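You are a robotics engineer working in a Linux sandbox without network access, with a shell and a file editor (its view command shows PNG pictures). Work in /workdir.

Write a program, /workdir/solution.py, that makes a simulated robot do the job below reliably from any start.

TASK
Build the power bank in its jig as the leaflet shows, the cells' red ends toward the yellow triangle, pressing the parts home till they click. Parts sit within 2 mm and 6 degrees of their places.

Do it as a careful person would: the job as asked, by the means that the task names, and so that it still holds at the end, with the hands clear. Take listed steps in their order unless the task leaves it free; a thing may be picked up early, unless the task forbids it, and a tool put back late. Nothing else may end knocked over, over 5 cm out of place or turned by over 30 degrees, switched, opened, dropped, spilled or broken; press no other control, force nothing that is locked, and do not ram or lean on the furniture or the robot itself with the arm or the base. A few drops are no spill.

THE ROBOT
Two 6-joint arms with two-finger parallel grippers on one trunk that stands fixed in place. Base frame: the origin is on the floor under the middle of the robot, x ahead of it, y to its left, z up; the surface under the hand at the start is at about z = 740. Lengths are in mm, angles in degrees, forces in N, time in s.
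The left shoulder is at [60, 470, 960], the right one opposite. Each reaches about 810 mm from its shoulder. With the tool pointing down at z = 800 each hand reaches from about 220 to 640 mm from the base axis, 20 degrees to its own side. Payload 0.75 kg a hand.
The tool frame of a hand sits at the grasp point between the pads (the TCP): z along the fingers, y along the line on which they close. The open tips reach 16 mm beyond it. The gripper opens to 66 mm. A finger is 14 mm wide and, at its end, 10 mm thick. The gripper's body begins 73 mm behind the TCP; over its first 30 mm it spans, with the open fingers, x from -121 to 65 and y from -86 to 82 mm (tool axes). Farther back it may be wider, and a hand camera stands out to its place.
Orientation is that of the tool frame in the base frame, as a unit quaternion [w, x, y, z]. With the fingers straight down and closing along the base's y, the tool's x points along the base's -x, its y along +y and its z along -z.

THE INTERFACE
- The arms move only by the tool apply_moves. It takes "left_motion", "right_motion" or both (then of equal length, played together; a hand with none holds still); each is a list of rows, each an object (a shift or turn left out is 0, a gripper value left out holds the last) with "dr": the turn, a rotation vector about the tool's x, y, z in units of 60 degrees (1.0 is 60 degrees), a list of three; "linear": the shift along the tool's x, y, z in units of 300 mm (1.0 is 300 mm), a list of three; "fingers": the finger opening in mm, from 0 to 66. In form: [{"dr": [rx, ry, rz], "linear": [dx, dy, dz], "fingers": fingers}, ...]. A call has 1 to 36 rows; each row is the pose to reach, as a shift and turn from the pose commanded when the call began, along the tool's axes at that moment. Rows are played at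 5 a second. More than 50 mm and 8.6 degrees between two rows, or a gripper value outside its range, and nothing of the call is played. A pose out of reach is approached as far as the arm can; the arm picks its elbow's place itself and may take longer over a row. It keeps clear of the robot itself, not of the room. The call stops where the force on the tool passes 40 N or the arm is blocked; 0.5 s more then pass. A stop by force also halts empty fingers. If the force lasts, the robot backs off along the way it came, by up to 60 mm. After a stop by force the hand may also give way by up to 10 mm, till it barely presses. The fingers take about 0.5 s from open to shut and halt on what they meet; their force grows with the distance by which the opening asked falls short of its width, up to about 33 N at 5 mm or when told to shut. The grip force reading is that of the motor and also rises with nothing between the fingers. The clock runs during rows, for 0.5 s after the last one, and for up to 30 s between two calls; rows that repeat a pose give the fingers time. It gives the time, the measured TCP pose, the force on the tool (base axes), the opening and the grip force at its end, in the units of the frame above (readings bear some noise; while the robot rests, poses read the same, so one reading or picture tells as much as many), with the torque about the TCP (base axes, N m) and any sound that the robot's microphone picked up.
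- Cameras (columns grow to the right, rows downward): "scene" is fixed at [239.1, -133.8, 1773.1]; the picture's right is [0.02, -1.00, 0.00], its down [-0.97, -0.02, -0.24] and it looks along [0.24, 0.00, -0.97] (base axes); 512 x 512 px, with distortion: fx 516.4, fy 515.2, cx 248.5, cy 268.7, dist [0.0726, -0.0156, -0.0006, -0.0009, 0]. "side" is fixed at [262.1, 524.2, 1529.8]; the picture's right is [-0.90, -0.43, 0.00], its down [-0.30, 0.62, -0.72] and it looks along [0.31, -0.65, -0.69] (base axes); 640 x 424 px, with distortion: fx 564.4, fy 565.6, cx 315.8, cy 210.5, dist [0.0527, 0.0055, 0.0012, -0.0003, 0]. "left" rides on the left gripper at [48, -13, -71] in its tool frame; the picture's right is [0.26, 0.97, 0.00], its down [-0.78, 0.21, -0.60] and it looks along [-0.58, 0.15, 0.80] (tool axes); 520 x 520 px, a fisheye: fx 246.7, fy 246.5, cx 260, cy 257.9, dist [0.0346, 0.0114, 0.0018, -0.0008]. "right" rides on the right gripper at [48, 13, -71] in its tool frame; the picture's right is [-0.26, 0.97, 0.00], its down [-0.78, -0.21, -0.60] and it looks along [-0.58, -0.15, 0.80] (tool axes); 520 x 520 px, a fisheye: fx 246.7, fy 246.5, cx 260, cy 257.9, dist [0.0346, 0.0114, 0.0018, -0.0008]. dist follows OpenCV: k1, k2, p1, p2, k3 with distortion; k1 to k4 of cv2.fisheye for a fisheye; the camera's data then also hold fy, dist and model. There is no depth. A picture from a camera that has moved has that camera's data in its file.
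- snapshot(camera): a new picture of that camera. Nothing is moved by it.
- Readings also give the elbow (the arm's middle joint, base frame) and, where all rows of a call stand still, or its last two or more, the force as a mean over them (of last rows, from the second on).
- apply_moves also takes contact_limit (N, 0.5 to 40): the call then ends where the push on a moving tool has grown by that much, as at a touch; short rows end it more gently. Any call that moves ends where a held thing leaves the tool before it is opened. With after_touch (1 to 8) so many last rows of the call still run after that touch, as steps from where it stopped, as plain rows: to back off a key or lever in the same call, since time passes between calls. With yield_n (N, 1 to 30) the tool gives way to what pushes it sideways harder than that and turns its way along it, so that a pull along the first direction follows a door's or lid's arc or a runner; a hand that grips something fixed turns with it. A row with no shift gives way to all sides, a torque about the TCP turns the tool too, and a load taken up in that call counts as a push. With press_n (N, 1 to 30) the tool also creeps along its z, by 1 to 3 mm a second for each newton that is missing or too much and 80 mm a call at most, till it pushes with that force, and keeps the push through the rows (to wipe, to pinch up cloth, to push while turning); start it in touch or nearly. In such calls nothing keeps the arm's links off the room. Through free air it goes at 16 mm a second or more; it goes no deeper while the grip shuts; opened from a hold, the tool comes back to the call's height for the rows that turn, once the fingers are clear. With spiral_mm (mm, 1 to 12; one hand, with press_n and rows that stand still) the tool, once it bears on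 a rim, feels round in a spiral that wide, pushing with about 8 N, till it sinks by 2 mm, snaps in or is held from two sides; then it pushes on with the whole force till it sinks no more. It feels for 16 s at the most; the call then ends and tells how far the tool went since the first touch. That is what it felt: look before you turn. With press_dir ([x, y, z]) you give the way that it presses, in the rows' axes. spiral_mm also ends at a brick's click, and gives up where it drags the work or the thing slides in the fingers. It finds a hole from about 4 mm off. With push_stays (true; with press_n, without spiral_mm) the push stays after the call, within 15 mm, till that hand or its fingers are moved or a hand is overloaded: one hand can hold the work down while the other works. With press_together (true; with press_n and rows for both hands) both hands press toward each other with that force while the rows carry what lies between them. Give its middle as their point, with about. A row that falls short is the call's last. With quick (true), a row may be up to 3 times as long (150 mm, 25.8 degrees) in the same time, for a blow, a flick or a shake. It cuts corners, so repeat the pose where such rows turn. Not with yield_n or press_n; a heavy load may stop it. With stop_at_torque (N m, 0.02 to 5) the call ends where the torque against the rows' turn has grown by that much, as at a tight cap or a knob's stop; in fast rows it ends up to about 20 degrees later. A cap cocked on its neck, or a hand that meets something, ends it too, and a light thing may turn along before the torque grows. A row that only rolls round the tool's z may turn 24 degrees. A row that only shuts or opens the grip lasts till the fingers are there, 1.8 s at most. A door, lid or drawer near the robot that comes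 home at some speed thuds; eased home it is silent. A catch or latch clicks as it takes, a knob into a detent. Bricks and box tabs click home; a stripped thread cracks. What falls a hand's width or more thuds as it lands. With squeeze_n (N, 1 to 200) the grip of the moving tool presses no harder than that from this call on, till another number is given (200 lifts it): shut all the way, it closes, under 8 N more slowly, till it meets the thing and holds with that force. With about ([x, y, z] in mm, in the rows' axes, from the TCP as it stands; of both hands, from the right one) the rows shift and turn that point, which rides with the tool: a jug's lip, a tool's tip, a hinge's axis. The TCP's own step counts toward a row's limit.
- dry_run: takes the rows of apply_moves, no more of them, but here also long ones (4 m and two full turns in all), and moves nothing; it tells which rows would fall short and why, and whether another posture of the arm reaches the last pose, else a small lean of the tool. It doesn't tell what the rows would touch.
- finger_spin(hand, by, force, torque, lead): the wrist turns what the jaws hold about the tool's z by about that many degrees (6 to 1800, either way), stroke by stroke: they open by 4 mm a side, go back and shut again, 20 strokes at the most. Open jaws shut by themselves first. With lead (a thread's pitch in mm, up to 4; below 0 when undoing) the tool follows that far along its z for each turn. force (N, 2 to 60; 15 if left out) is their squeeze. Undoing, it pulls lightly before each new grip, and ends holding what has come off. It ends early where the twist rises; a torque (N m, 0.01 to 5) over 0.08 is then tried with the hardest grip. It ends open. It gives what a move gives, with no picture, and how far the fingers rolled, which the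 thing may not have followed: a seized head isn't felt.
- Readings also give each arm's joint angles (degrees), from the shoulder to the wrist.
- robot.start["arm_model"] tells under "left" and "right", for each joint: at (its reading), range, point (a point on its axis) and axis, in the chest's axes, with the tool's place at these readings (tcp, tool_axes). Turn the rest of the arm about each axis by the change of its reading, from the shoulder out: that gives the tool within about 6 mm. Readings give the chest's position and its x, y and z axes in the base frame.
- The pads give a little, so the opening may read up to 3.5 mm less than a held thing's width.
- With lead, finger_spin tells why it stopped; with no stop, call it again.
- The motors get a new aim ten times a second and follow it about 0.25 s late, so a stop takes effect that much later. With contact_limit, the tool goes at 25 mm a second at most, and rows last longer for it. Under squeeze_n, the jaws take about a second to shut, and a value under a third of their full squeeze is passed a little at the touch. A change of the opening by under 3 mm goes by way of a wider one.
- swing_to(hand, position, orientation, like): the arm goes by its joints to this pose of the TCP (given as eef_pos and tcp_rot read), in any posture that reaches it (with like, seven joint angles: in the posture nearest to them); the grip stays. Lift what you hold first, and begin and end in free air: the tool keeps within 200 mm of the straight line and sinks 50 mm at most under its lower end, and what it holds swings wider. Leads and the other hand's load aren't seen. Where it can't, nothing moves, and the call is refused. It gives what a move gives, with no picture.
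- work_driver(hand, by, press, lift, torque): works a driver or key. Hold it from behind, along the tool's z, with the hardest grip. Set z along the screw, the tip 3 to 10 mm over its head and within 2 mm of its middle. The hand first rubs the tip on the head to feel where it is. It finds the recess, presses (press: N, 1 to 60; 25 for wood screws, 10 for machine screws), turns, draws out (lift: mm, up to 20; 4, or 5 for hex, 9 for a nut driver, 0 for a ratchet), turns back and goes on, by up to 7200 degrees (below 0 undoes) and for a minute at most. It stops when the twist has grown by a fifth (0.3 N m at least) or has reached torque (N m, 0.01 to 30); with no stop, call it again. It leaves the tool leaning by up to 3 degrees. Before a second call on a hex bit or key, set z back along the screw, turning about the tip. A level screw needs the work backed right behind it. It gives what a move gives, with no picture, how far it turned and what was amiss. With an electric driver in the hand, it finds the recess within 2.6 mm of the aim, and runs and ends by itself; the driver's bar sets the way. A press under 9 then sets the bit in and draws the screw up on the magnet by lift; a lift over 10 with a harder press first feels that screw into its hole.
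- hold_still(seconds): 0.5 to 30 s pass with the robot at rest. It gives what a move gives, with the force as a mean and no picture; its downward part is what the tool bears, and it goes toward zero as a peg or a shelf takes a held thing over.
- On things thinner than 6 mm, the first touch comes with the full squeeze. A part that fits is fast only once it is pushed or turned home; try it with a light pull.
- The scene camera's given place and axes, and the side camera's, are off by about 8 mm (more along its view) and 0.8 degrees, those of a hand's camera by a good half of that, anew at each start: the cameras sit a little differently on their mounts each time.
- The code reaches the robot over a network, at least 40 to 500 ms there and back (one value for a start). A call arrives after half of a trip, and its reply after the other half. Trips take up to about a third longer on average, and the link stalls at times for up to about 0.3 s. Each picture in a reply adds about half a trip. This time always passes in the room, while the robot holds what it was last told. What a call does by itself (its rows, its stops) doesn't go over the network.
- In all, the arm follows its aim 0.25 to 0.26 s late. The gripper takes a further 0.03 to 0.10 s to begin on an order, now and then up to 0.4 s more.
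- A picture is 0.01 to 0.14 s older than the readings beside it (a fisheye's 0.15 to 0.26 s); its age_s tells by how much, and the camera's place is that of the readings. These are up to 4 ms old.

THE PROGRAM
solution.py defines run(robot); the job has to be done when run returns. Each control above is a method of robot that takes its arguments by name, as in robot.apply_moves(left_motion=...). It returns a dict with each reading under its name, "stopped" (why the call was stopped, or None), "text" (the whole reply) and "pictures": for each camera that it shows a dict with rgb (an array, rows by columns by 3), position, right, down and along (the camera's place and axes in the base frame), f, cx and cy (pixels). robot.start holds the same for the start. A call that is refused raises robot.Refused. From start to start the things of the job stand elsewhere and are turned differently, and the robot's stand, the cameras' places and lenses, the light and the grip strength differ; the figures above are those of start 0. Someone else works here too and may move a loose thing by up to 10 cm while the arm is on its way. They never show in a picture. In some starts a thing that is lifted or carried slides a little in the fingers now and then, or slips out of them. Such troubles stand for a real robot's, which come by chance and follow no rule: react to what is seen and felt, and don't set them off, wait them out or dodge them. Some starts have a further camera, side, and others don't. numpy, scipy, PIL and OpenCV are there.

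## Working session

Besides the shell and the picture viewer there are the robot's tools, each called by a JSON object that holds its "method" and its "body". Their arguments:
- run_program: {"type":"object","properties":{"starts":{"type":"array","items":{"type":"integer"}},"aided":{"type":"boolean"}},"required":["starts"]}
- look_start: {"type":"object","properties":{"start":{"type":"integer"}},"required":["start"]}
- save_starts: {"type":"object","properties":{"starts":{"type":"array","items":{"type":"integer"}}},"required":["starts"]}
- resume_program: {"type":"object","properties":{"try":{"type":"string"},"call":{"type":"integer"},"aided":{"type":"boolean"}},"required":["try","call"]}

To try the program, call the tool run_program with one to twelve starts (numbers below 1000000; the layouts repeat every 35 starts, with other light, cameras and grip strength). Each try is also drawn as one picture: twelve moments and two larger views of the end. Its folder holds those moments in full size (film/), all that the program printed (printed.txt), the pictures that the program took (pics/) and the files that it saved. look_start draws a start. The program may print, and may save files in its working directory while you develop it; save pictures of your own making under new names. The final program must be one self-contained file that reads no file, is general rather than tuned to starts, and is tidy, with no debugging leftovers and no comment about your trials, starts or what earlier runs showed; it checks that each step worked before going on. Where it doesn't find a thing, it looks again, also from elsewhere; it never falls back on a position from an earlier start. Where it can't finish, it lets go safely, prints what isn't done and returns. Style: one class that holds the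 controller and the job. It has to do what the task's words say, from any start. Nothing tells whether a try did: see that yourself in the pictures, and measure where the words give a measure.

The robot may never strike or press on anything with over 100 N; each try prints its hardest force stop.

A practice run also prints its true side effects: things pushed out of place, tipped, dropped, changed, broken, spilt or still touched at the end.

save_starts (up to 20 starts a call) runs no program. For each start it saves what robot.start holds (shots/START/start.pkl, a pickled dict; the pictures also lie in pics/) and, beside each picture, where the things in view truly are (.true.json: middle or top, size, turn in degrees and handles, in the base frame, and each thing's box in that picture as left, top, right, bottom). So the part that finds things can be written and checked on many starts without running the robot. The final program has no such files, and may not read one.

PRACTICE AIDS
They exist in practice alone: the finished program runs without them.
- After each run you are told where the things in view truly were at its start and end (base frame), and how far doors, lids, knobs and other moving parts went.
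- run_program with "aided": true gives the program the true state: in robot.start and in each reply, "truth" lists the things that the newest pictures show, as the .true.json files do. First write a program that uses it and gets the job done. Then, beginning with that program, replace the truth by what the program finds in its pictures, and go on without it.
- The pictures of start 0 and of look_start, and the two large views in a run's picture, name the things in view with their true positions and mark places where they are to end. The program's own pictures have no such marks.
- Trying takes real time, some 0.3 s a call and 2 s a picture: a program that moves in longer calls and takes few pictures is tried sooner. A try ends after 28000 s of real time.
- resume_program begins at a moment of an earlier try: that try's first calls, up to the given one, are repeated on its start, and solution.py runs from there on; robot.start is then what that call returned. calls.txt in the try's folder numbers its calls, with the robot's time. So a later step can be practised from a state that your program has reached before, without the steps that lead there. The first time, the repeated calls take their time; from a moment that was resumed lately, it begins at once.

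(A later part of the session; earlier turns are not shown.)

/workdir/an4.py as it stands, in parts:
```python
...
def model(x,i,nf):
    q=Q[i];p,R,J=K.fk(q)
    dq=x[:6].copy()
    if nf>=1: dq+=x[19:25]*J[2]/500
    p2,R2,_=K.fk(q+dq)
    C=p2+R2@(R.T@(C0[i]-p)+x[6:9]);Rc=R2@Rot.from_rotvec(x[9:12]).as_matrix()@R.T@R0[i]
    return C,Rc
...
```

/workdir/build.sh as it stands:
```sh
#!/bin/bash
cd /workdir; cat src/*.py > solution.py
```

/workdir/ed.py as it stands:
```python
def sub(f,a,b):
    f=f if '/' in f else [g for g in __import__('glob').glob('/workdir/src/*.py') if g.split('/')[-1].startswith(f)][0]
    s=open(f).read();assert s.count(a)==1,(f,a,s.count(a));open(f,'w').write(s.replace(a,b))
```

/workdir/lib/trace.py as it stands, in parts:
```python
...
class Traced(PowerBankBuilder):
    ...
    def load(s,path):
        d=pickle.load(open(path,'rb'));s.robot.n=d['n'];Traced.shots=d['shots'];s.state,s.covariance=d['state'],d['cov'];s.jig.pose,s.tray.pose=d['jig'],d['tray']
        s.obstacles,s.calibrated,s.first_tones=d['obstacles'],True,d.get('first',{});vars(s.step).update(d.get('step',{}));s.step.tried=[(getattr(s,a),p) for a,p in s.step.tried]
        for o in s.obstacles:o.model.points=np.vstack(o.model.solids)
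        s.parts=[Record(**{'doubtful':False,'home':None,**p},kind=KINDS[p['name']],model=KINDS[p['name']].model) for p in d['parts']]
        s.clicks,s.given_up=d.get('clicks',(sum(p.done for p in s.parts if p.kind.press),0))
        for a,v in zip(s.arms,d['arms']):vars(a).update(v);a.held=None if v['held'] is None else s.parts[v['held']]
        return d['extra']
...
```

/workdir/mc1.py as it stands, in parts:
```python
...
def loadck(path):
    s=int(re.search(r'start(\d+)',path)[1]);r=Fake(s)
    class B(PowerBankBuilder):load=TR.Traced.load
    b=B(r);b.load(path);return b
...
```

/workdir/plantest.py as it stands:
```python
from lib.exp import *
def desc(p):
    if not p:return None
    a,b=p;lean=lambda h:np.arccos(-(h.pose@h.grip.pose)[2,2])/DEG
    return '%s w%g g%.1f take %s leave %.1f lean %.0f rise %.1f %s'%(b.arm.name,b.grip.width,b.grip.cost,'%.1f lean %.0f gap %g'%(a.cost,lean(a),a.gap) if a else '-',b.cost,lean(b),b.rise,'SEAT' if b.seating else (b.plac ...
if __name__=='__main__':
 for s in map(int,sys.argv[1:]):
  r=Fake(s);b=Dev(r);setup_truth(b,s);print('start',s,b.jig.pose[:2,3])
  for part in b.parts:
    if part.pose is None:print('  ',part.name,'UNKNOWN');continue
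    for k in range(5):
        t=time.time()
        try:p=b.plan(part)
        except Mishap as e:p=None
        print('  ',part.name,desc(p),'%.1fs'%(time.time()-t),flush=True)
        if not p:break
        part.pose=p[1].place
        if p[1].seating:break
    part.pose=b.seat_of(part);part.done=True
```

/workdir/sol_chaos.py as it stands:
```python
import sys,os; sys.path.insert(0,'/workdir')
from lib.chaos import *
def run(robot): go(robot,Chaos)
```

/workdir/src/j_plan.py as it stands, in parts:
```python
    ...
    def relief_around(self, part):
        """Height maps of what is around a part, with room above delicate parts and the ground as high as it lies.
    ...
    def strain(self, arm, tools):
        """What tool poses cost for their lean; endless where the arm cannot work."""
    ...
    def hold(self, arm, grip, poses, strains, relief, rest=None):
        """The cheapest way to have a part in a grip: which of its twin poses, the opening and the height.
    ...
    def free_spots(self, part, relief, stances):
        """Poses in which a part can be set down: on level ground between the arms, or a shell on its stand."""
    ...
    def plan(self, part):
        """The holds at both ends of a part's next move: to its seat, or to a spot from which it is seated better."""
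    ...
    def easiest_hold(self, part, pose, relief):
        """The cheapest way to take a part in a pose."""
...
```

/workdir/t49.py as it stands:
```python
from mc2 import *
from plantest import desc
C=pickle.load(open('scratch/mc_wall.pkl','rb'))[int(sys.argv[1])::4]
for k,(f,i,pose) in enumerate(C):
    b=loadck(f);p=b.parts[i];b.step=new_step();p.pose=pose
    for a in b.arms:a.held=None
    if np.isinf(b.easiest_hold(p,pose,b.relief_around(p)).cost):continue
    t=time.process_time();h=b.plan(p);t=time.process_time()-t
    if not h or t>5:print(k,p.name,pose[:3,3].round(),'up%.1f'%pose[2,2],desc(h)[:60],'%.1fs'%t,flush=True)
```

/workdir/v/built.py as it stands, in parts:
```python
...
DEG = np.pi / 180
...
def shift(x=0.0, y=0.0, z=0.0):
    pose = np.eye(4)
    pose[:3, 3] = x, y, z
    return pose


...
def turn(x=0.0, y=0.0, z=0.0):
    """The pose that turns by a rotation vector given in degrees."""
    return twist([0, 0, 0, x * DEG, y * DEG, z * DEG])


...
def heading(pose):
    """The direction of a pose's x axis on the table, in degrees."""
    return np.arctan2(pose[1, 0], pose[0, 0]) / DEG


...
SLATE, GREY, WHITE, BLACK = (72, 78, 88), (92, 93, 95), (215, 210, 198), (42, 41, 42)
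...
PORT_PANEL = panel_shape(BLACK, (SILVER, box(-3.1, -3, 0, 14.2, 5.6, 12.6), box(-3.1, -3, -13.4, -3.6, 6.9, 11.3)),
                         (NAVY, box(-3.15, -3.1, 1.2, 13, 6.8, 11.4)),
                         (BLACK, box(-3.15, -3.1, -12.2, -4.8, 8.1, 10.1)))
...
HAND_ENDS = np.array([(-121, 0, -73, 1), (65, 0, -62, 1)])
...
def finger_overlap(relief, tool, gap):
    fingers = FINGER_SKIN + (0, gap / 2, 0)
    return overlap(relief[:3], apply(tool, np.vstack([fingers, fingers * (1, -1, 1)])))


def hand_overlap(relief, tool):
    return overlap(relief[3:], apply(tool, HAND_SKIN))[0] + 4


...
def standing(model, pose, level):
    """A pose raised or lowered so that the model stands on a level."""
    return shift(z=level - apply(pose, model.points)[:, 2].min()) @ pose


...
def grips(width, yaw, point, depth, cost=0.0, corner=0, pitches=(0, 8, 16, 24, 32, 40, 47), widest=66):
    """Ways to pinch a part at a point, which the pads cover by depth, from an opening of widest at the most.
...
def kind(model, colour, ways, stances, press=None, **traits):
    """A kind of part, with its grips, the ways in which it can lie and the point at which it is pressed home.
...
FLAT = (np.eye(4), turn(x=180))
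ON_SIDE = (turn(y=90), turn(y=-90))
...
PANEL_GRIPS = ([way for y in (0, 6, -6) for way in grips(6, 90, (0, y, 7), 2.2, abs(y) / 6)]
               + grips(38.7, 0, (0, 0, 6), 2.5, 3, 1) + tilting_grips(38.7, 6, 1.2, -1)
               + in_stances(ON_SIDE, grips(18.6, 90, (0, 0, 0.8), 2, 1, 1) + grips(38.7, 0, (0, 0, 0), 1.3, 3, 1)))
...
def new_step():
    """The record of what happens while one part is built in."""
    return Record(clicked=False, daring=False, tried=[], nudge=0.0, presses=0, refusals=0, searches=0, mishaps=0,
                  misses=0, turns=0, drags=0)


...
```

```bash
cd /workdir; sed -i 's/desc(h)\[:60\]/str(desc(h))[:60]/' t49.py; (./py t49.py 0;./py t49.py 2) > scratch/o1.txt & ./py t49.py 1; ./py t49.py 3; wait; cat scratch/o1.txt
```

```text
35 button [421. -73. 750.] up0.0 right w9 g6.2 take 7.2 lean 8 gap 25 leave 0.4 lean 8 rise 0 6.6s
41 button [341. 147. 745.] up0.0 left w9 g6.2 take 7.8 lean 16 gap 13 leave 1.8 lean 16 rise  5.2s
53 cell [370.  -8. 749.] up1.0 right w18 g8.2 take 22.8 lean 23 gap 22 leave 4.8 lean 11 ri 5.4s
5 indicator [405.  -3. 751.] up0.0 None 10.6s
13 button [382. -35. 750.] up0.0 right w9 g1.0 take 16.0 lean 0 gap 25 leave 0.0 lean 0 rise  6.6s
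15 button [369.  71. 750.] up0.0 left w9 g6.2 take 1.1 lean 8 gap 18 leave 3.1 lean 8 rise 0. 7.9s
16 button [427.   7. 745.] up0.0 left w9 g6.2 take 6.9 lean 8 gap 13 leave 6.9 lean 8 rise 0. 7.9s
19 button [402. -51. 750.] up0.0 right w9 g1.0 take 3.5 lean 0 gap 13 leave 0.0 lean 0 rise 0 5.8s
20 button [339. 134. 745.] up0.0 left w9 g1.0 take 8.4 lean 8 gap 13 leave 3.9 lean 8 rise 0. 6.3s
28 button [ 608. -208.  745.] up0.0 right w9 g4.0 take 9.9 lean 34 gap 25 leave 8.0 lean 34 rise 11.3s
34 button [351.  -4. 745.] up0.0 right w9 g1.0 take 1.4 lean 8 gap 25 leave 0.4 lean 8 rise 0 7.8s
7 indicator [461.  12. 751.] up0.0 None 11.6s
10 port panel [548. -50. 743.] up0.0 None 1.9s
16 button [487.  16. 745.] up0.0 left w9 g1.0 take 2.9 lean 16 gap 25 leave 2.0 lean 16 rise  7.8s
21 button [ 342. -206.  750.] up0.0 right w9 g4.0 take 26.1 lean 45 gap 18 leave 18.5 lean 36 ri 6.5s
30 button [355. -19. 745.] up0.0 right w9 g6.2 take 6.9 lean 8 gap 13 leave 0.4 lean 8 rise 0 8.6s
31 button [269. 153. 745.] up0.0 left w9 g1.0 take 5.7 lean 0 gap 18 leave 3.8 lean 0 rise 0. 6.4s
34 button [326. 168. 757.] up0.0 left w9 g6.2 take 1.4 lean 8 gap 25 leave 0.7 lean 8 rise 0. 5.8s
49 cell [362.  47. 749.] up1.0 right w18 g8.2 take 21.9 lean 22 gap 22 leave 6.3 lean 16 ri 5.1s
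50 indicator [459. -34. 751.] up0.0 None 6.3s
60 button [ 492. -107.  750.] up0.0 right w9 g1.0 take 1.4 lean 8 gap 25 leave 0.4 lean 8 rise 0 7.9s
4 button [291.  33. 745.] up0.0 left w15 g1.0 take 7.2 lean 10 gap 19 leave 0.7 lean 10 rise 7.8s
16 button [369.  51. 745.] up0.0 left w9 g6.2 take 6.9 lean 8 gap 13 leave 0.4 lean 8 rise 0. 8.6s
31 button [494.  47. 750.] up0.0 right w15 g1.0 take 8.8 lean 32 gap 31 leave 0.0 lean 2 rise 5.9s
36 button [465. -24. 745.] up0.0 right w15 g1.0 take 1.7 lean 10 gap 31 leave 1.4 lean 10 ris 10.7s
42 button [484. -69. 750.] up0.0 right w15 g1.0 take 0.0 lean 2 gap 31 leave 0.0 lean 2 rise  6.2s
57 button [401. -79. 750.] up0.0 right w15 g1.0 take 0.0 lean 2 gap 31 leave 0.0 lean 2 rise  8.2s
```

```bash
cd /workdir; cat > t50.py <<'EOF'
from mc2 import *
from plantest import desc
C=pickle.load(open('scratch/mc_wall.pkl','rb'))
import lib.dev as D
cr=D.cheapest_route
for f,i,pose in C:
    if not any(np.abs(pose[:2,3]-q).max()<1 for q in ((405,-3),(548,-50))):continue
    b=loadck(f);p=b.parts[i];b.step=new_step();p.pose=pose
    for a in b.arms:a.held=None
    log=[]
    def spy(t,l):r=cr(t,l);log.append(r);return r
    D.cheapest_route=spy
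    h=b.easiest_hold(p,pose,b.relief_around(p));print(p.name,h.cost,h.grip.width,h.grip.cost,h.arm.name,np.arccos(-(h.pose@h.grip.pose)[2,2])/DEG)
    print(desc(b.plan(p)),len(log))
    for k in list(range(0,len(log),max(len(log)//8,1)))+[-2,-1]:print(k,'%.1f'%log[k][0],[tuple(map(int,s)) for s in log[k][1]])
EOF
./py t50.py
```

```text
indicator 17.0 20 1 right 0.0
None 1272
0 inf []
159 68.3 [(0, 0, 278), (1, 127, 278), (0, 127, 97), (1, 250, 97), (0, 250, 6), (1, 1, 6)]
318 81.5 [(0, 0, 278), (1, 128, 278), (0, 128, 285), (1, 387, 285), (0, 387, 45), (1, 1, 45)]
477 99.1 [(0, 0, 291), (1, 467, 291), (0, 467, 240), (1, 482, 240), (0, 482, 45), (1, 1, 45)]
636 106.6 [(0, 0, 304), (1, 172, 304), (0, 172, 64), (1, 2, 64), (0, 2, 5), (1, 1, 5)]
795 114.7 [(0, 0, 304), (1, 272, 304), (0, 272, 213), (1, 98, 213), (0, 98, 194), (1, 341, 194), (0, 341, 19), (1, 1, 19)]
954 204.7 [(0, 0, 278), (1, 128, 278), (0, 128, 282), (1, 175, 282), (0, 175, 283), (1, 252, 283), (0, 252, 5), (1, 1, 5)]
1113 318.1 [(0, 0, 278), (1, 365, 278), (0, 365, 295), (1, 159, 295), (0, 159, 78), (1, 233, 78), (0, 233, 200), (1, 444, 200), (0, 444, 194), (1, 341, 194), (0, 341, 19), (1, 1, 19)]
-2 394.8 [(0, 0, 278), (1, 414, 278), (0, 414, 269), (1, 497, 269), (0, 497, 77), (1, 327, 77), (0, 327, 200), (1, 204, 200), (0, 204, 206), (1, 347, 206), (0, 347, 6), (1, 1, 6)]
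-1 inf []
port panel 34.84027777777778 18.6 1 left 47.0
None 55
0 inf []
6 76.7 [(0, 0, 149), (1, 76, 149), (0, 76, 103), (1, 13, 103), (0, 13, 7), (1, 1, 7)]
12 96.2 [(0, 0, 149), (1, 172, 149), (0, 172, 103), (1, 61, 103), (0, 61, 59), (1, 1, 59)]
18 97.0 [(0, 0, 149), (1, 289, 149), (0, 289, 103), (1, 438, 103), (0, 438, 45), (1, 1, 45)]
24 97.5 [(0, 0, 149), (1, 28, 149), (0, 28, 175), (1, 2, 175), (0, 2, 45), (1, 1, 45)]
30 97.9 [(0, 0, 149), (1, 74, 149), (0, 74, 412), (1, 3, 412), (0, 3, 45), (1, 1, 45)]
36 102.9 [(0, 0, 149), (1, 334, 149), (0, 334, 381), (1, 35, 381), (0, 35, 343), (1, 5, 343), (0, 5, 45), (1, 1, 45)]
42 104.4 [(0, 0, 149), (1, 255, 149), (0, 255, 412), (1, 7, 412), (0, 7, 45), (1, 1, 45)]
48 109.3 [(0, 0, 149), (1, 171, 149), (0, 171, 154), (1, 256, 154), (0, 256, 343), (1, 5, 343), (0, 5, 45), (1, 1, 45)]
54 inf []
-2 112.5 [(0, 0, 149), (1, 287, 149), (0, 287, 153), (1, 77, 153), (0, 77, 175), (1, 246, 175), (0, 246, 45), (1, 1, 45)]
-1 inf []
```

```bash
cd /workdir; cat > t51.py <<'EOF'
from mc2 import *
from plantest import desc
import lib.dev as D
cr=D.cheapest_route
for i in (6,7,8,9):
  for st in ON_SIDE:
    b=loadck('runs/040_start42/ck_step%02d.pkl'%i);p=b.parts[i];b.step=new_step()
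    p.pose=standing(p.model,b.tray.pose@shift(30,-10)@turn(z=20)@st,745)
    log=[]
    def spy(t,l):r=cr(t,l);log.append(r);return r
    D.cheapest_route=spy
    t=time.process_time();h=b.plan(p)
    print(p.name,desc(h),len(log),'%.1f'%log[-1][0],len(log[-1][1]),'%.1fs'%(time.process_time()-t))
b=loadck('runs/040_start42/ck_step06.pkl');p=b.parts[6];relief=b.relief_around(p)
for g in p.kind.grips:
    if g.cost<4:continue
    r=[]
    for st in (np.eye(4),)+ON_SIDE:
        T=standing(p.model,b.tray.pose@shift(30,-10)@st,745)@g.pose;lean=np.arccos(-T[2,2])/DEG
        r.append('lean %3.0f f%5.1f h%5.1f e%5.1f'%(lean,finger_overlap(relief,T,29)[0],hand_overlap(relief,T),(T[2]@HAND_ENDS.T).min()-744) if lean<57 else ' '*29)
    if r[0].strip():print(' | '.join(r))
EOF
./py t51.py
```

```text
indicator None 1272 inf 0 11.0s
indicator None 1316 inf 0 11.7s
button right w15 g1.0 take 0.0 lean 2 gap 31 leave 0.0 lean 2 rise 0.0 (array([424., -16., 750.]), -60, 'up0.0') 385 60.7 6 7.5s
button right w15 g1.0 take 0.0 lean 2 gap 31 leave 0.7 lean 2 rise 0.0 (array([424., -16., 750.]), 180, 'up0.0') 352 61.1 6 8.3s
torch panel right w18.6 g1.0 take 0.4 lean 8 gap 34.6 leave 1.1 lean 8 rise 0.0 (array([422., -32., 748.]), -90, 'up0.0') 127 50.9 6 1.8s
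torch panel right w18.6 g1.0 take 0.4 lean 8 gap 34.6 leave 0.4 lean 8 rise 0.0 (array([422., -32., 748.]), 90, 'up0.0') 102 50.2 6 1.8s
port panel right w18.6 g1.0 take 1.0 lean 0 gap 34.6 leave 0.7 lean 0 rise 0.0 (array([422., -32., 748.]), -90, 'up0.0') 179 53.6 6 2.1s
port panel right w18.6 g1.0 take 0.4 lean 8 gap 34.6 leave 0.4 lean 8 rise 0.0 (array([422., -32., 748.]), 90, 'up0.0') 93 51.5 6 1.7s
lean  56 f 20.1 h 26.7 e -2.5 | lean  34 f 17.3 h-12.1 e 12.1 |                              
lean  50 f 19.6 h 16.2 e  8.0 | lean  40 f 17.7 h  3.5 e -3.5 |                              
lean  45 f 19.2 h  7.5 e 16.7 | lean  45 f 19.2 h 16.5 e-16.5 |                              
lean  40 f 18.7 h -1.3 e 25.5 | lean  50 f 19.5 h 29.3 e-29.3 |                              
lean  40 f 17.4 h  2.1 e -2.1 |                               | lean  50 f 21.0 h 17.6 e  6.6
lean  45 f 17.8 h 15.1 e-15.1 |                               | lean  45 f 20.6 h  8.8 e 15.3
lean  50 f 18.1 h 27.9 e-27.9 |                               | lean  40 f 20.1 h  0.1 e 24.1
lean  56 f 18.5 h 42.8 e-42.8 |                               | lean  34 f 19.4 h-10.1 e 34.3
lean  56 f 20.1 h  7.5 e -2.5 |                               | lean  34 f 18.3 h 12.0 e 12.1
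lean  50 f 19.7 h -3.0 e  8.0 |                               | lean  40 f 18.8 h 27.6 e -3.5
lean  45 f 19.2 h -9.2 e 16.7 |                               | lean  45 f 19.2 h 40.6 e-16.5
lean  40 f 18.7 h-14.2 e 25.5 |                               | lean  50 f 19.5 h 53.4 e-29.3
lean  40 f 17.4 h 26.2 e -2.1 | lean  50 f 20.1 h -1.6 e  6.6 |                              
lean  45 f 17.8 h 39.2 e-15.1 | lean  45 f 19.2 h -7.8 e 15.3 |                              
lean  50 f 18.1 h 52.0 e-27.9 | lean  40 f 17.7 h-12.8 e 24.1 |                              
lean  56 f 18.5 h 66.9 e-42.8 | lean  34 f 17.3 h-18.6 e 34.3 |                              
```

```bash
cd /workdir; cat > t51.py <<'EOF'
from mc2 import *
for i in (6,7,8):
  b=loadck('runs/040_start42/ck_step06.pkl');p=b.parts[i];relief=[np.full((1320,1840),745,np.float32)]*4;print(p.name)
  for g in p.kind.grips:
    if g.cost!=4:continue
    r=[]
    for st in (np.eye(4),)+ON_SIDE:
        T=standing(p.model,b.tray.pose@shift(30,-10)@st,745)@g.pose;lean=np.arccos(-T[2,2])/DEG
        r.append('lean %3.0f f%5.1f h%5.1f e%5.1f'%(lean,finger_overlap(relief,T,29)[0],hand_overlap(relief,T),(T[2]@HAND_ENDS.T).min()-744) if lean<57 else ' '*29)
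    if r[0].strip() and r[1].strip():print(' | '.join(r[:2]))
EOF
./py t51.py
```

```text
indicator
lean  56 f  0.7 h  7.5 e -2.5 | lean  34 f -1.1 h -7.1 e 12.1
lean  50 f  0.3 h -3.0 e  8.0 | lean  40 f -0.6 h  8.5 e -3.5
lean  45 f -0.2 h-11.7 e 16.7 | lean  45 f -0.2 h 21.5 e-16.5
lean  40 f -0.7 h-20.5 e 25.5 | lean  50 f  0.1 h 34.3 e-29.3
lean  40 f -2.0 h  7.1 e -2.1 | lean  50 f  1.7 h -1.6 e  6.6
lean  45 f -1.6 h 20.1 e-15.1 | lean  45 f  1.2 h-10.3 e 15.3
lean  50 f -1.3 h 32.9 e-27.9 | lean  40 f  0.7 h-19.1 e 24.1
lean  56 f -0.9 h 47.8 e-42.8 | lean  34 f  0.0 h-29.3 e 34.3
button
lean  56 f  0.8 h  7.6 e -2.6 | lean  34 f -1.2 h -7.2 e 12.2
lean  50 f  0.1 h -3.1 e  8.1 | lean  40 f -1.1 h  8.0 e -3.0
lean  45 f -0.5 h-12.1 e 17.1 | lean  45 f -1.1 h 20.6 e-15.6
lean  40 f -1.3 h-21.0 e 26.0 | lean  50 f -1.1 h 33.1 e-28.1
lean  40 f -2.6 h  6.5 e -1.5 | lean  50 f  0.5 h -2.8 e  7.8
lean  45 f -2.0 h 19.7 e-14.7 | lean  45 f  0.3 h-11.2 e 16.2
lean  50 f -1.4 h 32.7 e-27.7 | lean  40 f  0.2 h-19.6 e 24.6
lean  56 f -0.9 h 47.8 e-42.8 | lean  34 f -0.1 h-29.4 e 34.4
torch panel
lean  56 f -2.8 h  4.0 e  1.0 | lean  34 f -1.2 h -7.2 e 12.2
lean  50 f -3.6 h -6.8 e 11.8 | lean  40 f -1.1 h  8.0 e -3.0
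lean  45 f -4.3 h-15.9 e 20.9 | lean  45 f -1.0 h 20.6 e-15.6
lean  40 f -5.2 h-24.9 e 29.9 | lean  50 f -1.0 h 33.1 e-28.1
lean  40 f -6.5 h  2.6 e  2.4 | lean  50 f  0.5 h -2.7 e  7.7
lean  45 f -5.8 h 15.9 e-10.9 | lean  45 f  0.4 h-11.2 e 16.2
lean  50 f -5.1 h 29.0 e-24.0 | lean  40 f  0.2 h-19.6 e 24.6
lean  56 f -4.4 h 44.3 e-39.3 | lean  34 f -0.0 h-29.4 e 34.4
```

```bash
cd /workdir; cat > t52.py <<'EOF'
from mc2 import *
b=loadck('runs/040_start42/ck_step06.pkl');p=b.parts[6];b.step=new_step();p.pose=standing(p.model,b.tray.pose@shift(30,-10)@turn(z=20)@ON_SIDE[0],745)
relief=b.relief_around(p);spots=b.free_spots(p,relief,p.kind.stances);print(len(spots))
twins=np.array([turn(y=t) for t in (0,9,-9)])
for gi,g in enumerate(p.kind.grips):
  for arm in b.arms:
    T=[];Lv=[]
    for s in spots:
        st=b.strain(arm,s@twins@g.pose)
        if s[2,0]<-.9 and np.isfinite(st[0]):T.append(b.hold(arm,g,s@twins,st[:1],relief).cost)
        if s[2,2]>.9 and np.isfinite(st).any():Lv.append(b.hold(arm,g,s@twins,st,relief).cost)
    if T and Lv:print(gi,g.cost,arm.name,len(T),'%.1f'%min(T),np.isfinite(T).sum(),len(Lv),'%.1f'%min(Lv),np.isfinite(Lv).sum())
EOF
./py t52.py
```

```text
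624
24 0 left 41 inf 0 82 6.7 7
24 0 right 55 inf 0 94 6.7 20
25 0 left 62 inf 0 48 inf 0
25 0 right 69 inf 0 63 inf 0
52 4 left 76 9.0 2 62 inf 0
52 4 right 83 8.0 3 68 inf 0
64 4 left 60 inf 0 81 6.7 7
64 4 right 67 inf 0 91 6.7 19
65 4 left 62 inf 0 73 9.7 1
65 4 right 67 inf 0 80 9.0 1
94 1 left 81 7.1 7 42 inf 0
94 1 right 91 7.1 21 54 inf 0
95 1 left 45 inf 0 63 inf 0
95 1 right 62 inf 0 74 inf 0
97 1 left 62 15.3 9 74 inf 0
97 1 right 68 15.3 10 82 inf 0
```

```bash
cd /workdir; cat >> t52.py <<'EOF'
g=p.kind.grips[52];R=[]
for s in spots:
    if s[2,2]>.9:
        for t in twins:
            T=s@t@g.pose
            if np.isfinite(b.strain(b.right,T)):R.append((hand_overlap(relief,T),finger_overlap(relief,T,29)[0],np.arccos(-T[2,2])/DEG,*s[:3,3],heading(s)))
print(np.array(sorted(R))[:8]);print(np.unique(np.array([s[:3,3] for s in spots if s[2,2]>.9]).round(),axis=0).T)
EOF
./py t52.py | tail -12
```

```text
97 1 right 68 15.3 10 82 inf 0
[[  0.88   0.03  47.   422.   -32.   749.8  -30.  ]
 [  0.95   0.03  47.   424.     0.   749.8    0.  ]
 [  0.99   0.03  47.   440.     0.   749.8    0.  ]
 [  1.03   0.03  47.   424.   -16.   749.8    0.  ]
 [  1.07   0.03  47.   440.   -16.   749.8    0.  ]
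 [  1.12   0.03  47.   424.     0.   749.8  120.  ]
 [  1.12  10.05  47.   294.   -42.   749.8   90.  ]
 [  1.13   0.03  47.   440.     0.   749.8  120.  ]]
[[242. 246. 262. 278. 294. 310. 312. 382. 422. 424. 424. 440. 440.]
 [ 42. -40. -42. -42. -42. -42.  42.  42. -32. -16.   0. -16.   0.]
 [745. 750. 750. 750. 750. 750. 745. 745. 750. 750. 750. 750. 750.]]
```

```bash
cd /workdir; ./py - <<'EOF'
from ed import sub
sub('j_','''        tilts = (0, 9, -9) if len(sort.stances) > 2 else (0,)
        twins, upright = np.vstack([sort.twins @ turn(y=tilt) for tilt in tilts]), len(sort.twins)
''','''        tilts = [standing(part.model, turn(y=tilt), part.model.low[2]) for tilt in (sort.tilt, -sort.tilt) if tilt]
        twins, upright = np.vstack([sort.twins] + [sort.twins @ tilt for tilt in tilts]), len(sort.twins)
''')
sub('f_','''    It is held with squeeze and pressed with force at the most. A load on a delicate part
    levers the charge board out of its catch.
''','''    It is held with squeeze and pressed with force at the most. It rights itself when it is let go
    at a tilt of so many degrees. A load on a delicate part levers the charge board out of its catch.
''')
sub('f_','''                 delicate=False)''','''                 tilt=0, delicate=False)''')
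sub('f_','force=16, delicate=True)','force=16, tilt=25, delicate=True)')
sub('f_','''                   delicate=True, twins''','''                   tilt=13, delicate=True, twins''')
sub('f_','''                        rest=2),
    "port panel": kind(PORT_PANEL, BLACK, PANEL_GRIPS, FLAT + ON_SIDE, (0, 0, 9.3), rim=9.7, rest=2),''','''                        rest=2, tilt=9),
    "port panel": kind(PORT_PANEL, BLACK, PANEL_GRIPS, FLAT + ON_SIDE, (0, 0, 9.3), rim=9.7, rest=2, tilt=9),''')
EOF
./build.sh; cat > t51.py <<'EOF'
from mc2 import *
from plantest import desc
import lib.dev as D
cr=D.cheapest_route
for s in (42,41,54):
 for i in (6,7,8):
  for st in ON_SIDE[:1]:
    b=loadck('runs/040_start%d/ck_step%02d.pkl'%(s,min(i,7) if s==54 else i));p=b.parts[i];b.step=new_step()
    p.pose=standing(p.model,b.tray.pose@shift(30,-10)@turn(z=20+s*40)@st,745)
    log=[]
    def spy(t,l):r=cr(t,l);log.append(r);return r
    D.cheapest_route=spy
    t=time.process_time();h=b.plan(p)
    print(p.name,desc(h),len(log),'%.1f'%log[-1][0],len(log[-1][1]),'%.1fs'%(time.process_time()-t))
EOF
./py t51.py
```

```text
indicator right w20 g4.0 take 8.0 lean 34 gap 36 leave 12.7 lean 31 rise 0.0 (array([312.,  42., 745.]), 90, 'up1.0') 27 32.7 4 1.9s
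button right w9 g6.2 take 14.1 lean 40 gap 25 leave 19.0 lean 37 rise 0.0 (array([294., -42., 752.]), 0, 'up1.0') 182 47.8 4 5.5s
torch panel right w38.7 g4.0 take 9.0 lean 34 gap 54.7 leave 21.3 lean 47 rise 0.0 (array([424.,   0., 754.]), 0, 'up1.0') 20 45.3 4 1.2s
indicator right w9.6 g1.0 take 1.4 lean 8 gap 25.6 leave 0.4 lean 8 rise 0.0 (array([320., -36., 751.]), 90, 'up0.0') 90 38.9 6 2.6s
button right w15 g1.0 take 1.0 lean 2 gap 31 leave 0.0 lean 2 rise 0.0 (array([322., -52., 750.]), -90, 'up0.0') 193 45.1 6 5.7s
torch panel right w18.6 g1.0 take 4.4 lean 8 gap 34.6 leave 0.4 lean 8 rise 0.0 (array([318., -84., 748.]), 90, 'up0.0') 84 52.8 6 2.2s
indicator right w9.6 g1.0 take 0.4 lean 8 gap 25.6 leave 0.4 lean 8 rise 0.0 (array([430.,   0., 751.]), 180, 'up0.0') 150 37.3 6 2.7s
button right w15 g1.0 take 0.3 lean 6 gap 31 leave 0.3 lean 6 rise 0.0 (array([430.,   0., 750.]), -90, 'up0.0') 671 53.2 6 9.3s
torch panel right w18.6 g1.0 take 0.4 lean 8 gap 34.6 leave 1.1 lean 8 rise 0.0 (array([430.,   0., 748.]), 180, 'up0.0') 174 61.6 6 2.1s
```

```bash
cd /workdir; cp sol_chaos.py solution.py
```

```text
(no output)
```

{"method": "run_program", "body": {"starts": [1,5,13,19,25,31]}}

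```text
start 1: the program ran to its end; ended at 7002 s after 2155 calls; force stops 0; side effects: none; picture: runs/041_start1/film.png
truly, at the start (base frame, mm): lower shell middle [372.0, -59.0, 760.0], turned -90.0 degrees; upper shell middle [372.0, -139.0, 759.0], turned -90.0 degrees; lithium cell middle [379.0, -214.0, 754.0], turned 33.0 degrees; lithium cell middle [341.0, -350.0, 749.0], turned 77.0 degrees; lithium cell middle [626.0, -343.0, 749.0], turned -126.0 degrees; lithium cell middle [628.0, -85.0, 749.0], turned -52.0 degrees; charge board middle [524.0, -60.0, 755.0], turned -90.0 degrees; charge indicator middle [524.0, -118.0, 758.0], turned -90.0 degrees; power button middle [561.0, -13.0, 747.0], turned 172.0 degrees; indicator window middle [523.0, -208.0, 755.0], turned -90.0 degrees; port panel middle [441.0, -358.0, 749.0], turned -92.0 degrees; torch panel middle [569.0, -293.0, 754.0], turned 7.0 degrees; power bank jig middle [415.0, 50.0, 753.0], turned -90.0 degrees; replacement screen middle [355.0, -433.0, 754.0], turned -90.0 degrees; pressure plate middle [515.0, -433.0, 757.0], turned -90.0 degrees; purple phone middle [355.0, -525.0, 757.0], turned -90.0 degrees
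truly, at the end (base frame, mm): lower shell middle [415.0, 52.0, 767.0], turned -91.0 degrees; upper shell middle [376.0, -142.0, 759.0], turned -92.0 degrees; lithium cell middle [461.0, 62.0, 771.0], turned -91.0 degrees; lithium cell middle [392.0, 64.0, 771.0], turned -90.0 degrees; lithium cell middle [392.0, 41.0, 771.0], turned -91.0 degrees; lithium cell middle [460.0, 40.0, 771.0], turned -91.0 degrees; charge board middle [340.0, -13.0, 742.0], turned -11.0 degrees; charge indicator middle [342.0, 59.0, 770.0], turned -91.0 degrees; power button middle [338.0, 4.0, 748.0], turned 140.0 degrees; indicator window middle [522.0, -206.0, 755.0], turned -91.0 degrees; port panel middle [441.0, -358.0, 749.0], turned -92.0 degrees; torch panel middle [567.0, -291.0, 754.0], turned 6.0 degrees; bed pad middle [351.0, -624.0, 755.0], turned -89.0 degrees; purple phone middle [349.0, -532.0, 757.0], turned -89.0 degrees; power bank jig middle [415.0, 52.0, 753.0], turned -91.0 degrees; phone board middle [429.0, -530.0, 746.0], turned -89.0 degrees
CRASH shot
    v=super().snapshot(arm)
  File "/workdir/v/built.py", line 1323, in snapshot
    view = view_of(self.note(self.robot.snapshot(camera=arm.name))["pictures"][arm.name])
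                             ~~~~~~~~~~~~~~~~~~~^^^^^^^^^^^^^^^^^
  File "/workdir/lib/trace.py", line 15, in g
    if s.clock>s.cap:raise TimeoutError('cap')
                     ^^^^^^^^^^^^^^^^^^^^^^^^^
TimeoutError: cap

start 5: the program ran to its end; ended at 6253 s after 2215 calls; force stops 1, the hardest at 40 N; side effects: none; picture: runs/041_start5/film.png
truly, at the start (base frame, mm): lower shell middle [535.0, 143.0, 751.0], turned 3.0 degrees; upper shell middle [328.0, 13.0, 759.0], turned -90.0 degrees; lithium cell middle [516.0, -231.0, 749.0], turned 95.0 degrees; lithium cell middle [274.0, -121.0, 754.0], turned -90.0 degrees; lithium cell middle [549.0, -55.0, 752.0], turned -96.0 degrees; lithium cell middle [618.0, -150.0, 749.0], turned 65.0 degrees; charge board middle [480.0, 93.0, 755.0], turned -90.0 degrees; charge indicator middle [480.0, 35.0, 758.0], turned -90.0 degrees; power button middle [573.0, 29.0, 747.0], turned -30.0 degrees; indicator window middle [480.0, -55.0, 755.0], turned -90.0 degrees; port panel middle [375.0, -194.0, 749.0], turned -154.0 degrees; torch panel middle [326.0, -206.0, 749.0], turned 110.0 degrees; power bank parts board middle [380.0, -15.0, 751.0], turned -90.0 degrees; power bank jig middle [365.0, 200.0, 753.0], turned -90.0 degrees; replacement screen middle [305.0, -283.0, 754.0], turned -90.0 degrees; pressure plate middle [465.0, -283.0, 757.0], turned -90.0 degrees
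truly, at the end (base frame, mm): lower shell middle [367.0, 202.0, 767.0], turned -91.0 degrees; upper shell middle [335.0, -22.0, 751.0], turned 89.0 degrees; lithium cell middle [412.0, 213.0, 771.0], turned 90.0 degrees; lithium cell middle [344.0, 214.0, 771.0], turned 89.0 degrees; lithium cell middle [344.0, 191.0, 771.0], turned -90.0 degrees; lithium cell middle [412.0, 191.0, 771.0], turned -90.0 degrees; charge board middle [297.0, 203.0, 771.0], turned -91.0 degrees; charge indicator middle [298.0, 210.0, 775.0], turned -90.0 degrees; power button middle [297.0, 191.0, 777.0], turned -106.0 degrees; indicator window middle [303.0, 198.0, 783.0], turned 92.0 degrees; port panel middle [282.0, 203.0, 771.0], turned -91.0 degrees; torch panel middle [452.0, 201.0, 771.0], turned -91.0 degrees; clamp bar middle [301.0, -692.0, 758.0], turned -90.0 degrees; bed pad middle [304.0, -468.0, 755.0], turned -90.0 degrees; clamp bar middle [301.0, -748.0, 758.0], turned -90.0 degrees; thumb nut middle [419.0, -692.0, 752.0], turned -90.0 degrees
Not built in: a part that has popped out of its catch, a part that has popped out of its catch.

start 13: the program ran to its end; ended at 2245 s after 819 calls; force stops 0; side effects: none; picture: runs/041_start13/film.png
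truly, at the start (base frame, mm): lower shell middle [328.0, -57.0, 760.0], turned -90.0 degrees; upper shell middle [328.0, -137.0, 759.0], turned -90.0 degrees; lithium cell middle [340.0, -343.0, 749.0], turned 61.0 degrees; lithium cell middle [598.0, -137.0, 749.0], turned -137.0 degrees; lithium cell middle [417.0, -212.0, 754.0], turned 142.0 degrees; lithium cell middle [501.0, -341.0, 749.0], turned -100.0 degrees; charge board middle [480.0, -57.0, 755.0], turned -90.0 degrees; charge indicator middle [480.0, -115.0, 758.0], turned -90.0 degrees; power button middle [551.0, 25.0, 747.0], turned 156.0 degrees; indicator window middle [480.0, -205.0, 755.0], turned -90.0 degrees; port panel middle [519.0, -100.0, 754.0], turned 93.0 degrees; torch panel middle [695.0, -322.0, 749.0], turned -74.0 degrees; power bank jig middle [365.0, 50.0, 753.0], turned -90.0 degrees; pressure plate middle [465.0, -433.0, 757.0], turned -90.0 degrees; power bank parts board middle [380.0, -165.0, 751.0], turned -90.0 degrees; replacement screen middle [305.0, -433.0, 754.0], turned -90.0 degrees
truly, at the end (base frame, mm): lower shell middle [365.0, 50.0, 767.0], turned -90.0 degrees; upper shell middle [365.0, 50.0, 777.0], turned -90.0 degrees; lithium cell middle [342.0, 61.0, 771.0], turned -90.0 degrees; lithium cell middle [410.0, 39.0, 771.0], turned 90.0 degrees; lithium cell middle [410.0, 61.0, 771.0], turned -90.0 degrees; lithium cell middle [342.0, 39.0, 771.0], turned 90.0 degrees; charge board middle [296.0, 50.0, 771.0], turned -90.0 degrees; charge indicator middle [296.0, 57.0, 775.0], turned -90.0 degrees; power button middle [296.0, 38.0, 777.0], turned 120.0 degrees; indicator window middle [296.0, 57.0, 784.0], turned -90.0 degrees; port panel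 middle [280.0, 50.0, 771.0], turned -90.0 degrees; torch panel middle [450.0, 50.0, 771.0], turned -90.0 degrees; bed pad middle [305.0, -617.0, 755.0], turned -90.0 degrees; purple phone middle [305.0, -525.0, 757.0], turned -90.0 degrees; folded blue t-shirt middle [405.0, 646.0, 769.0], turned -89.0 degrees; end stop middle [430.0, -619.0, 760.0], turned -90.0 degrees
The power bank is built.

start 19: the program ran to its end; ended at 3998 s after 1411 calls; force stops 0; side effects: none; picture: runs/041_start19/film.png
truly, at the start (base frame, mm): lower shell middle [328.0, -7.0, 760.0], turned -90.0 degrees; upper shell middle [328.0, -87.0, 759.0], turned -90.0 degrees; lithium cell middle [719.0, -242.0, 749.0], turned -142.0 degrees; lithium cell middle [329.0, -298.0, 749.0], turned 72.0 degrees; lithium cell middle [344.0, -221.0, 754.0], turned 3.0 degrees; lithium cell middle [629.0, -189.0, 749.0], turned 179.0 degrees; charge board middle [480.0, -7.0, 755.0], turned -90.0 degrees; charge indicator middle [480.0, -65.0, 758.0], turned -90.0 degrees; power button middle [599.0, 67.0, 747.0], turned -59.0 degrees; indicator window middle [480.0, -155.0, 755.0], turned -90.0 degrees; port panel middle [435.0, -189.0, 754.0], turned -169.0 degrees; torch panel middle [401.0, -282.0, 749.0], turned 33.0 degrees; power bank jig middle [365.0, 100.0, 753.0], turned -90.0 degrees; power bank parts board middle [380.0, -115.0, 751.0], turned -90.0 degrees; replacement screen middle [305.0, -383.0, 754.0], turned -90.0 degrees; pressure plate middle [465.0, -383.0, 757.0], turned -90.0 degrees
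truly, at the end (base frame, mm): lower shell middle [365.0, 100.0, 767.0], turned -90.0 degrees; upper shell middle [365.0, 100.0, 777.0], turned -90.0 degrees; lithium cell middle [410.0, 89.0, 771.0], turned -89.0 degrees; lithium cell middle [342.0, 111.0, 771.0], turned -90.0 degrees; lithium cell middle [410.0, 111.0, 771.0], turned -90.0 degrees; lithium cell middle [342.0, 89.0, 771.0], turned -89.0 degrees; charge board middle [295.0, 100.0, 771.0], turned -90.0 degrees; charge indicator middle [295.0, 107.0, 775.0], turned -90.0 degrees; power button middle [295.0, 88.0, 777.0], turned 74.0 degrees; indicator window middle [295.0, 107.0, 784.0], turned -88.0 degrees; port panel middle [280.0, 100.0, 771.0], turned -90.0 degrees; torch panel middle [450.0, 100.0, 771.0], turned -90.0 degrees; bed pad middle [305.0, -567.0, 755.0], turned -90.0 degrees; purple phone middle [305.0, -475.0, 757.0], turned -90.0 degrees; end stop middle [430.0, -569.0, 760.0], turned -90.0 degrees; folded blue t-shirt middle [405.0, 696.0, 769.0], turned -89.0 degrees
The power bank is built.

start 25: the program ran to its end; ended at 2758 s after 1033 calls; force stops 0; side effects: none; picture: runs/041_start25/film.png
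truly, at the start (base frame, mm): lower shell middle [328.0, 93.0, 760.0], turned -90.0 degrees; upper shell middle [328.0, 13.0, 759.0], turned -90.0 degrees; lithium cell middle [368.0, -85.0, 754.0], turned -98.0 degrees; lithium cell middle [241.0, -202.0, 749.0], turned 110.0 degrees; lithium cell middle [570.0, -203.0, 749.0], turned -108.0 degrees; lithium cell middle [586.0, -80.0, 749.0], turned 166.0 degrees; charge board middle [480.0, 93.0, 755.0], turned -90.0 degrees; charge indicator middle [480.0, 35.0, 758.0], turned -90.0 degrees; power button middle [539.0, -141.0, 744.0], turned -98.0 degrees; indicator window middle [480.0, -55.0, 755.0], turned -90.0 degrees; port panel middle [360.0, -167.0, 746.0], turned -51.0 degrees; torch panel middle [236.0, -119.0, 754.0], turned -103.0 degrees; power bank jig middle [365.0, 200.0, 753.0], turned -90.0 degrees; power bank parts board middle [380.0, -15.0, 751.0], turned -90.0 degrees; replacement screen middle [305.0, -283.0, 754.0], turned -90.0 degrees; pressure plate middle [465.0, -283.0, 757.0], turned -90.0 degrees
truly, at the end (base frame, mm): lower shell middle [365.0, 200.0, 767.0], turned -90.0 degrees; upper shell middle [365.0, 200.0, 777.0], turned -90.0 degrees; lithium cell middle [342.0, 189.0, 771.0], turned -89.0 degrees; lithium cell middle [410.0, 211.0, 771.0], turned -89.0 degrees; lithium cell middle [342.0, 211.0, 771.0], turned -90.0 degrees; lithium cell middle [410.0, 189.0, 771.0], turned -89.0 degrees; charge board middle [296.0, 200.0, 771.0], turned -90.0 degrees; charge indicator middle [296.0, 207.0, 775.0], turned -89.0 degrees; power button middle [296.0, 188.0, 777.0], turned -166.0 degrees; indicator window middle [296.0, 207.0, 784.0], turned -89.0 degrees; port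 panel middle [280.0, 200.0, 771.0], turned -90.0 degrees; torch panel middle [450.0, 200.0, 771.0], turned -90.0 degrees; clamp bar middle [301.0, -692.0, 758.0], turned -90.0 degrees; bed pad middle [305.0, -467.0, 755.0], turned -90.0 degrees; clamp bar middle [301.0, -748.0, 758.0], turned -90.0 degrees; thumb nut middle [419.0, -692.0, 752.0], turned -90.0 degrees
The power bank is built.

start 31: the program ran to its end; ended at 3240 s after 1237 calls; force stops 1, the hardest at 40 N; side effects: none; picture: runs/041_start31/film.png
truly, at the start (base frame, mm): lower shell middle [328.0, -7.0, 760.0], turned -90.0 degrees; upper shell middle [328.0, -87.0, 759.0], turned -90.0 degrees; lithium cell middle [491.0, -296.0, 749.0], turned 23.0 degrees; lithium cell middle [274.0, -221.0, 754.0], turned -90.0 degrees; lithium cell middle [318.0, -302.0, 749.0], turned 85.0 degrees; lithium cell middle [337.0, -279.0, 749.0], turned -92.0 degrees; charge board middle [480.0, -7.0, 755.0], turned -90.0 degrees; charge indicator middle [480.0, -65.0, 758.0], turned -90.0 degrees; power button middle [635.0, -261.0, 747.0], turned -1.0 degrees; indicator window middle [480.0, -155.0, 755.0], turned -90.0 degrees; port panel middle [568.0, -157.0, 749.0], turned 47.0 degrees; torch panel middle [415.0, -284.0, 749.0], turned -16.0 degrees; power bank parts board middle [380.0, -115.0, 751.0], turned -90.0 degrees; replacement screen middle [305.0, -383.0, 754.0], turned -90.0 degrees; pressure plate middle [465.0, -383.0, 757.0], turned -90.0 degrees; power bank jig middle [365.0, 100.0, 753.0], turned -90.0 degrees
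truly, at the end (base frame, mm): lower shell middle [364.0, 100.0, 767.0], turned -90.0 degrees; upper shell middle [364.0, 100.0, 777.0], turned -90.0 degrees; lithium cell middle [341.0, 112.0, 771.0], turned -90.0 degrees; lithium cell middle [410.0, 112.0, 771.0], turned -89.0 degrees; lithium cell middle [410.0, 89.0, 771.0], turned -90.0 degrees; lithium cell middle [341.0, 89.0, 771.0], turned 90.0 degrees; charge board middle [295.0, 100.0, 771.0], turned -91.0 degrees; charge indicator middle [295.0, 107.0, 775.0], turned -90.0 degrees; power button middle [295.0, 88.0, 777.0], turned 42.0 degrees; indicator window middle [295.0, 108.0, 784.0], turned -90.0 degrees; port panel middle [279.0, 100.0, 771.0], turned -90.0 degrees; torch panel middle [449.0, 100.0, 771.0], turned -90.0 degrees; bed pad middle [305.0, -567.0, 755.0], turned -90.0 degrees; end stop middle [430.0, -569.0, 760.0], turned -90.0 degrees; purple phone middle [305.0, -475.0, 757.0], turned -90.0 degrees; phone board middle [385.0, -475.0, 746.0], turned -90.0 degrees
The power bank is built.
```

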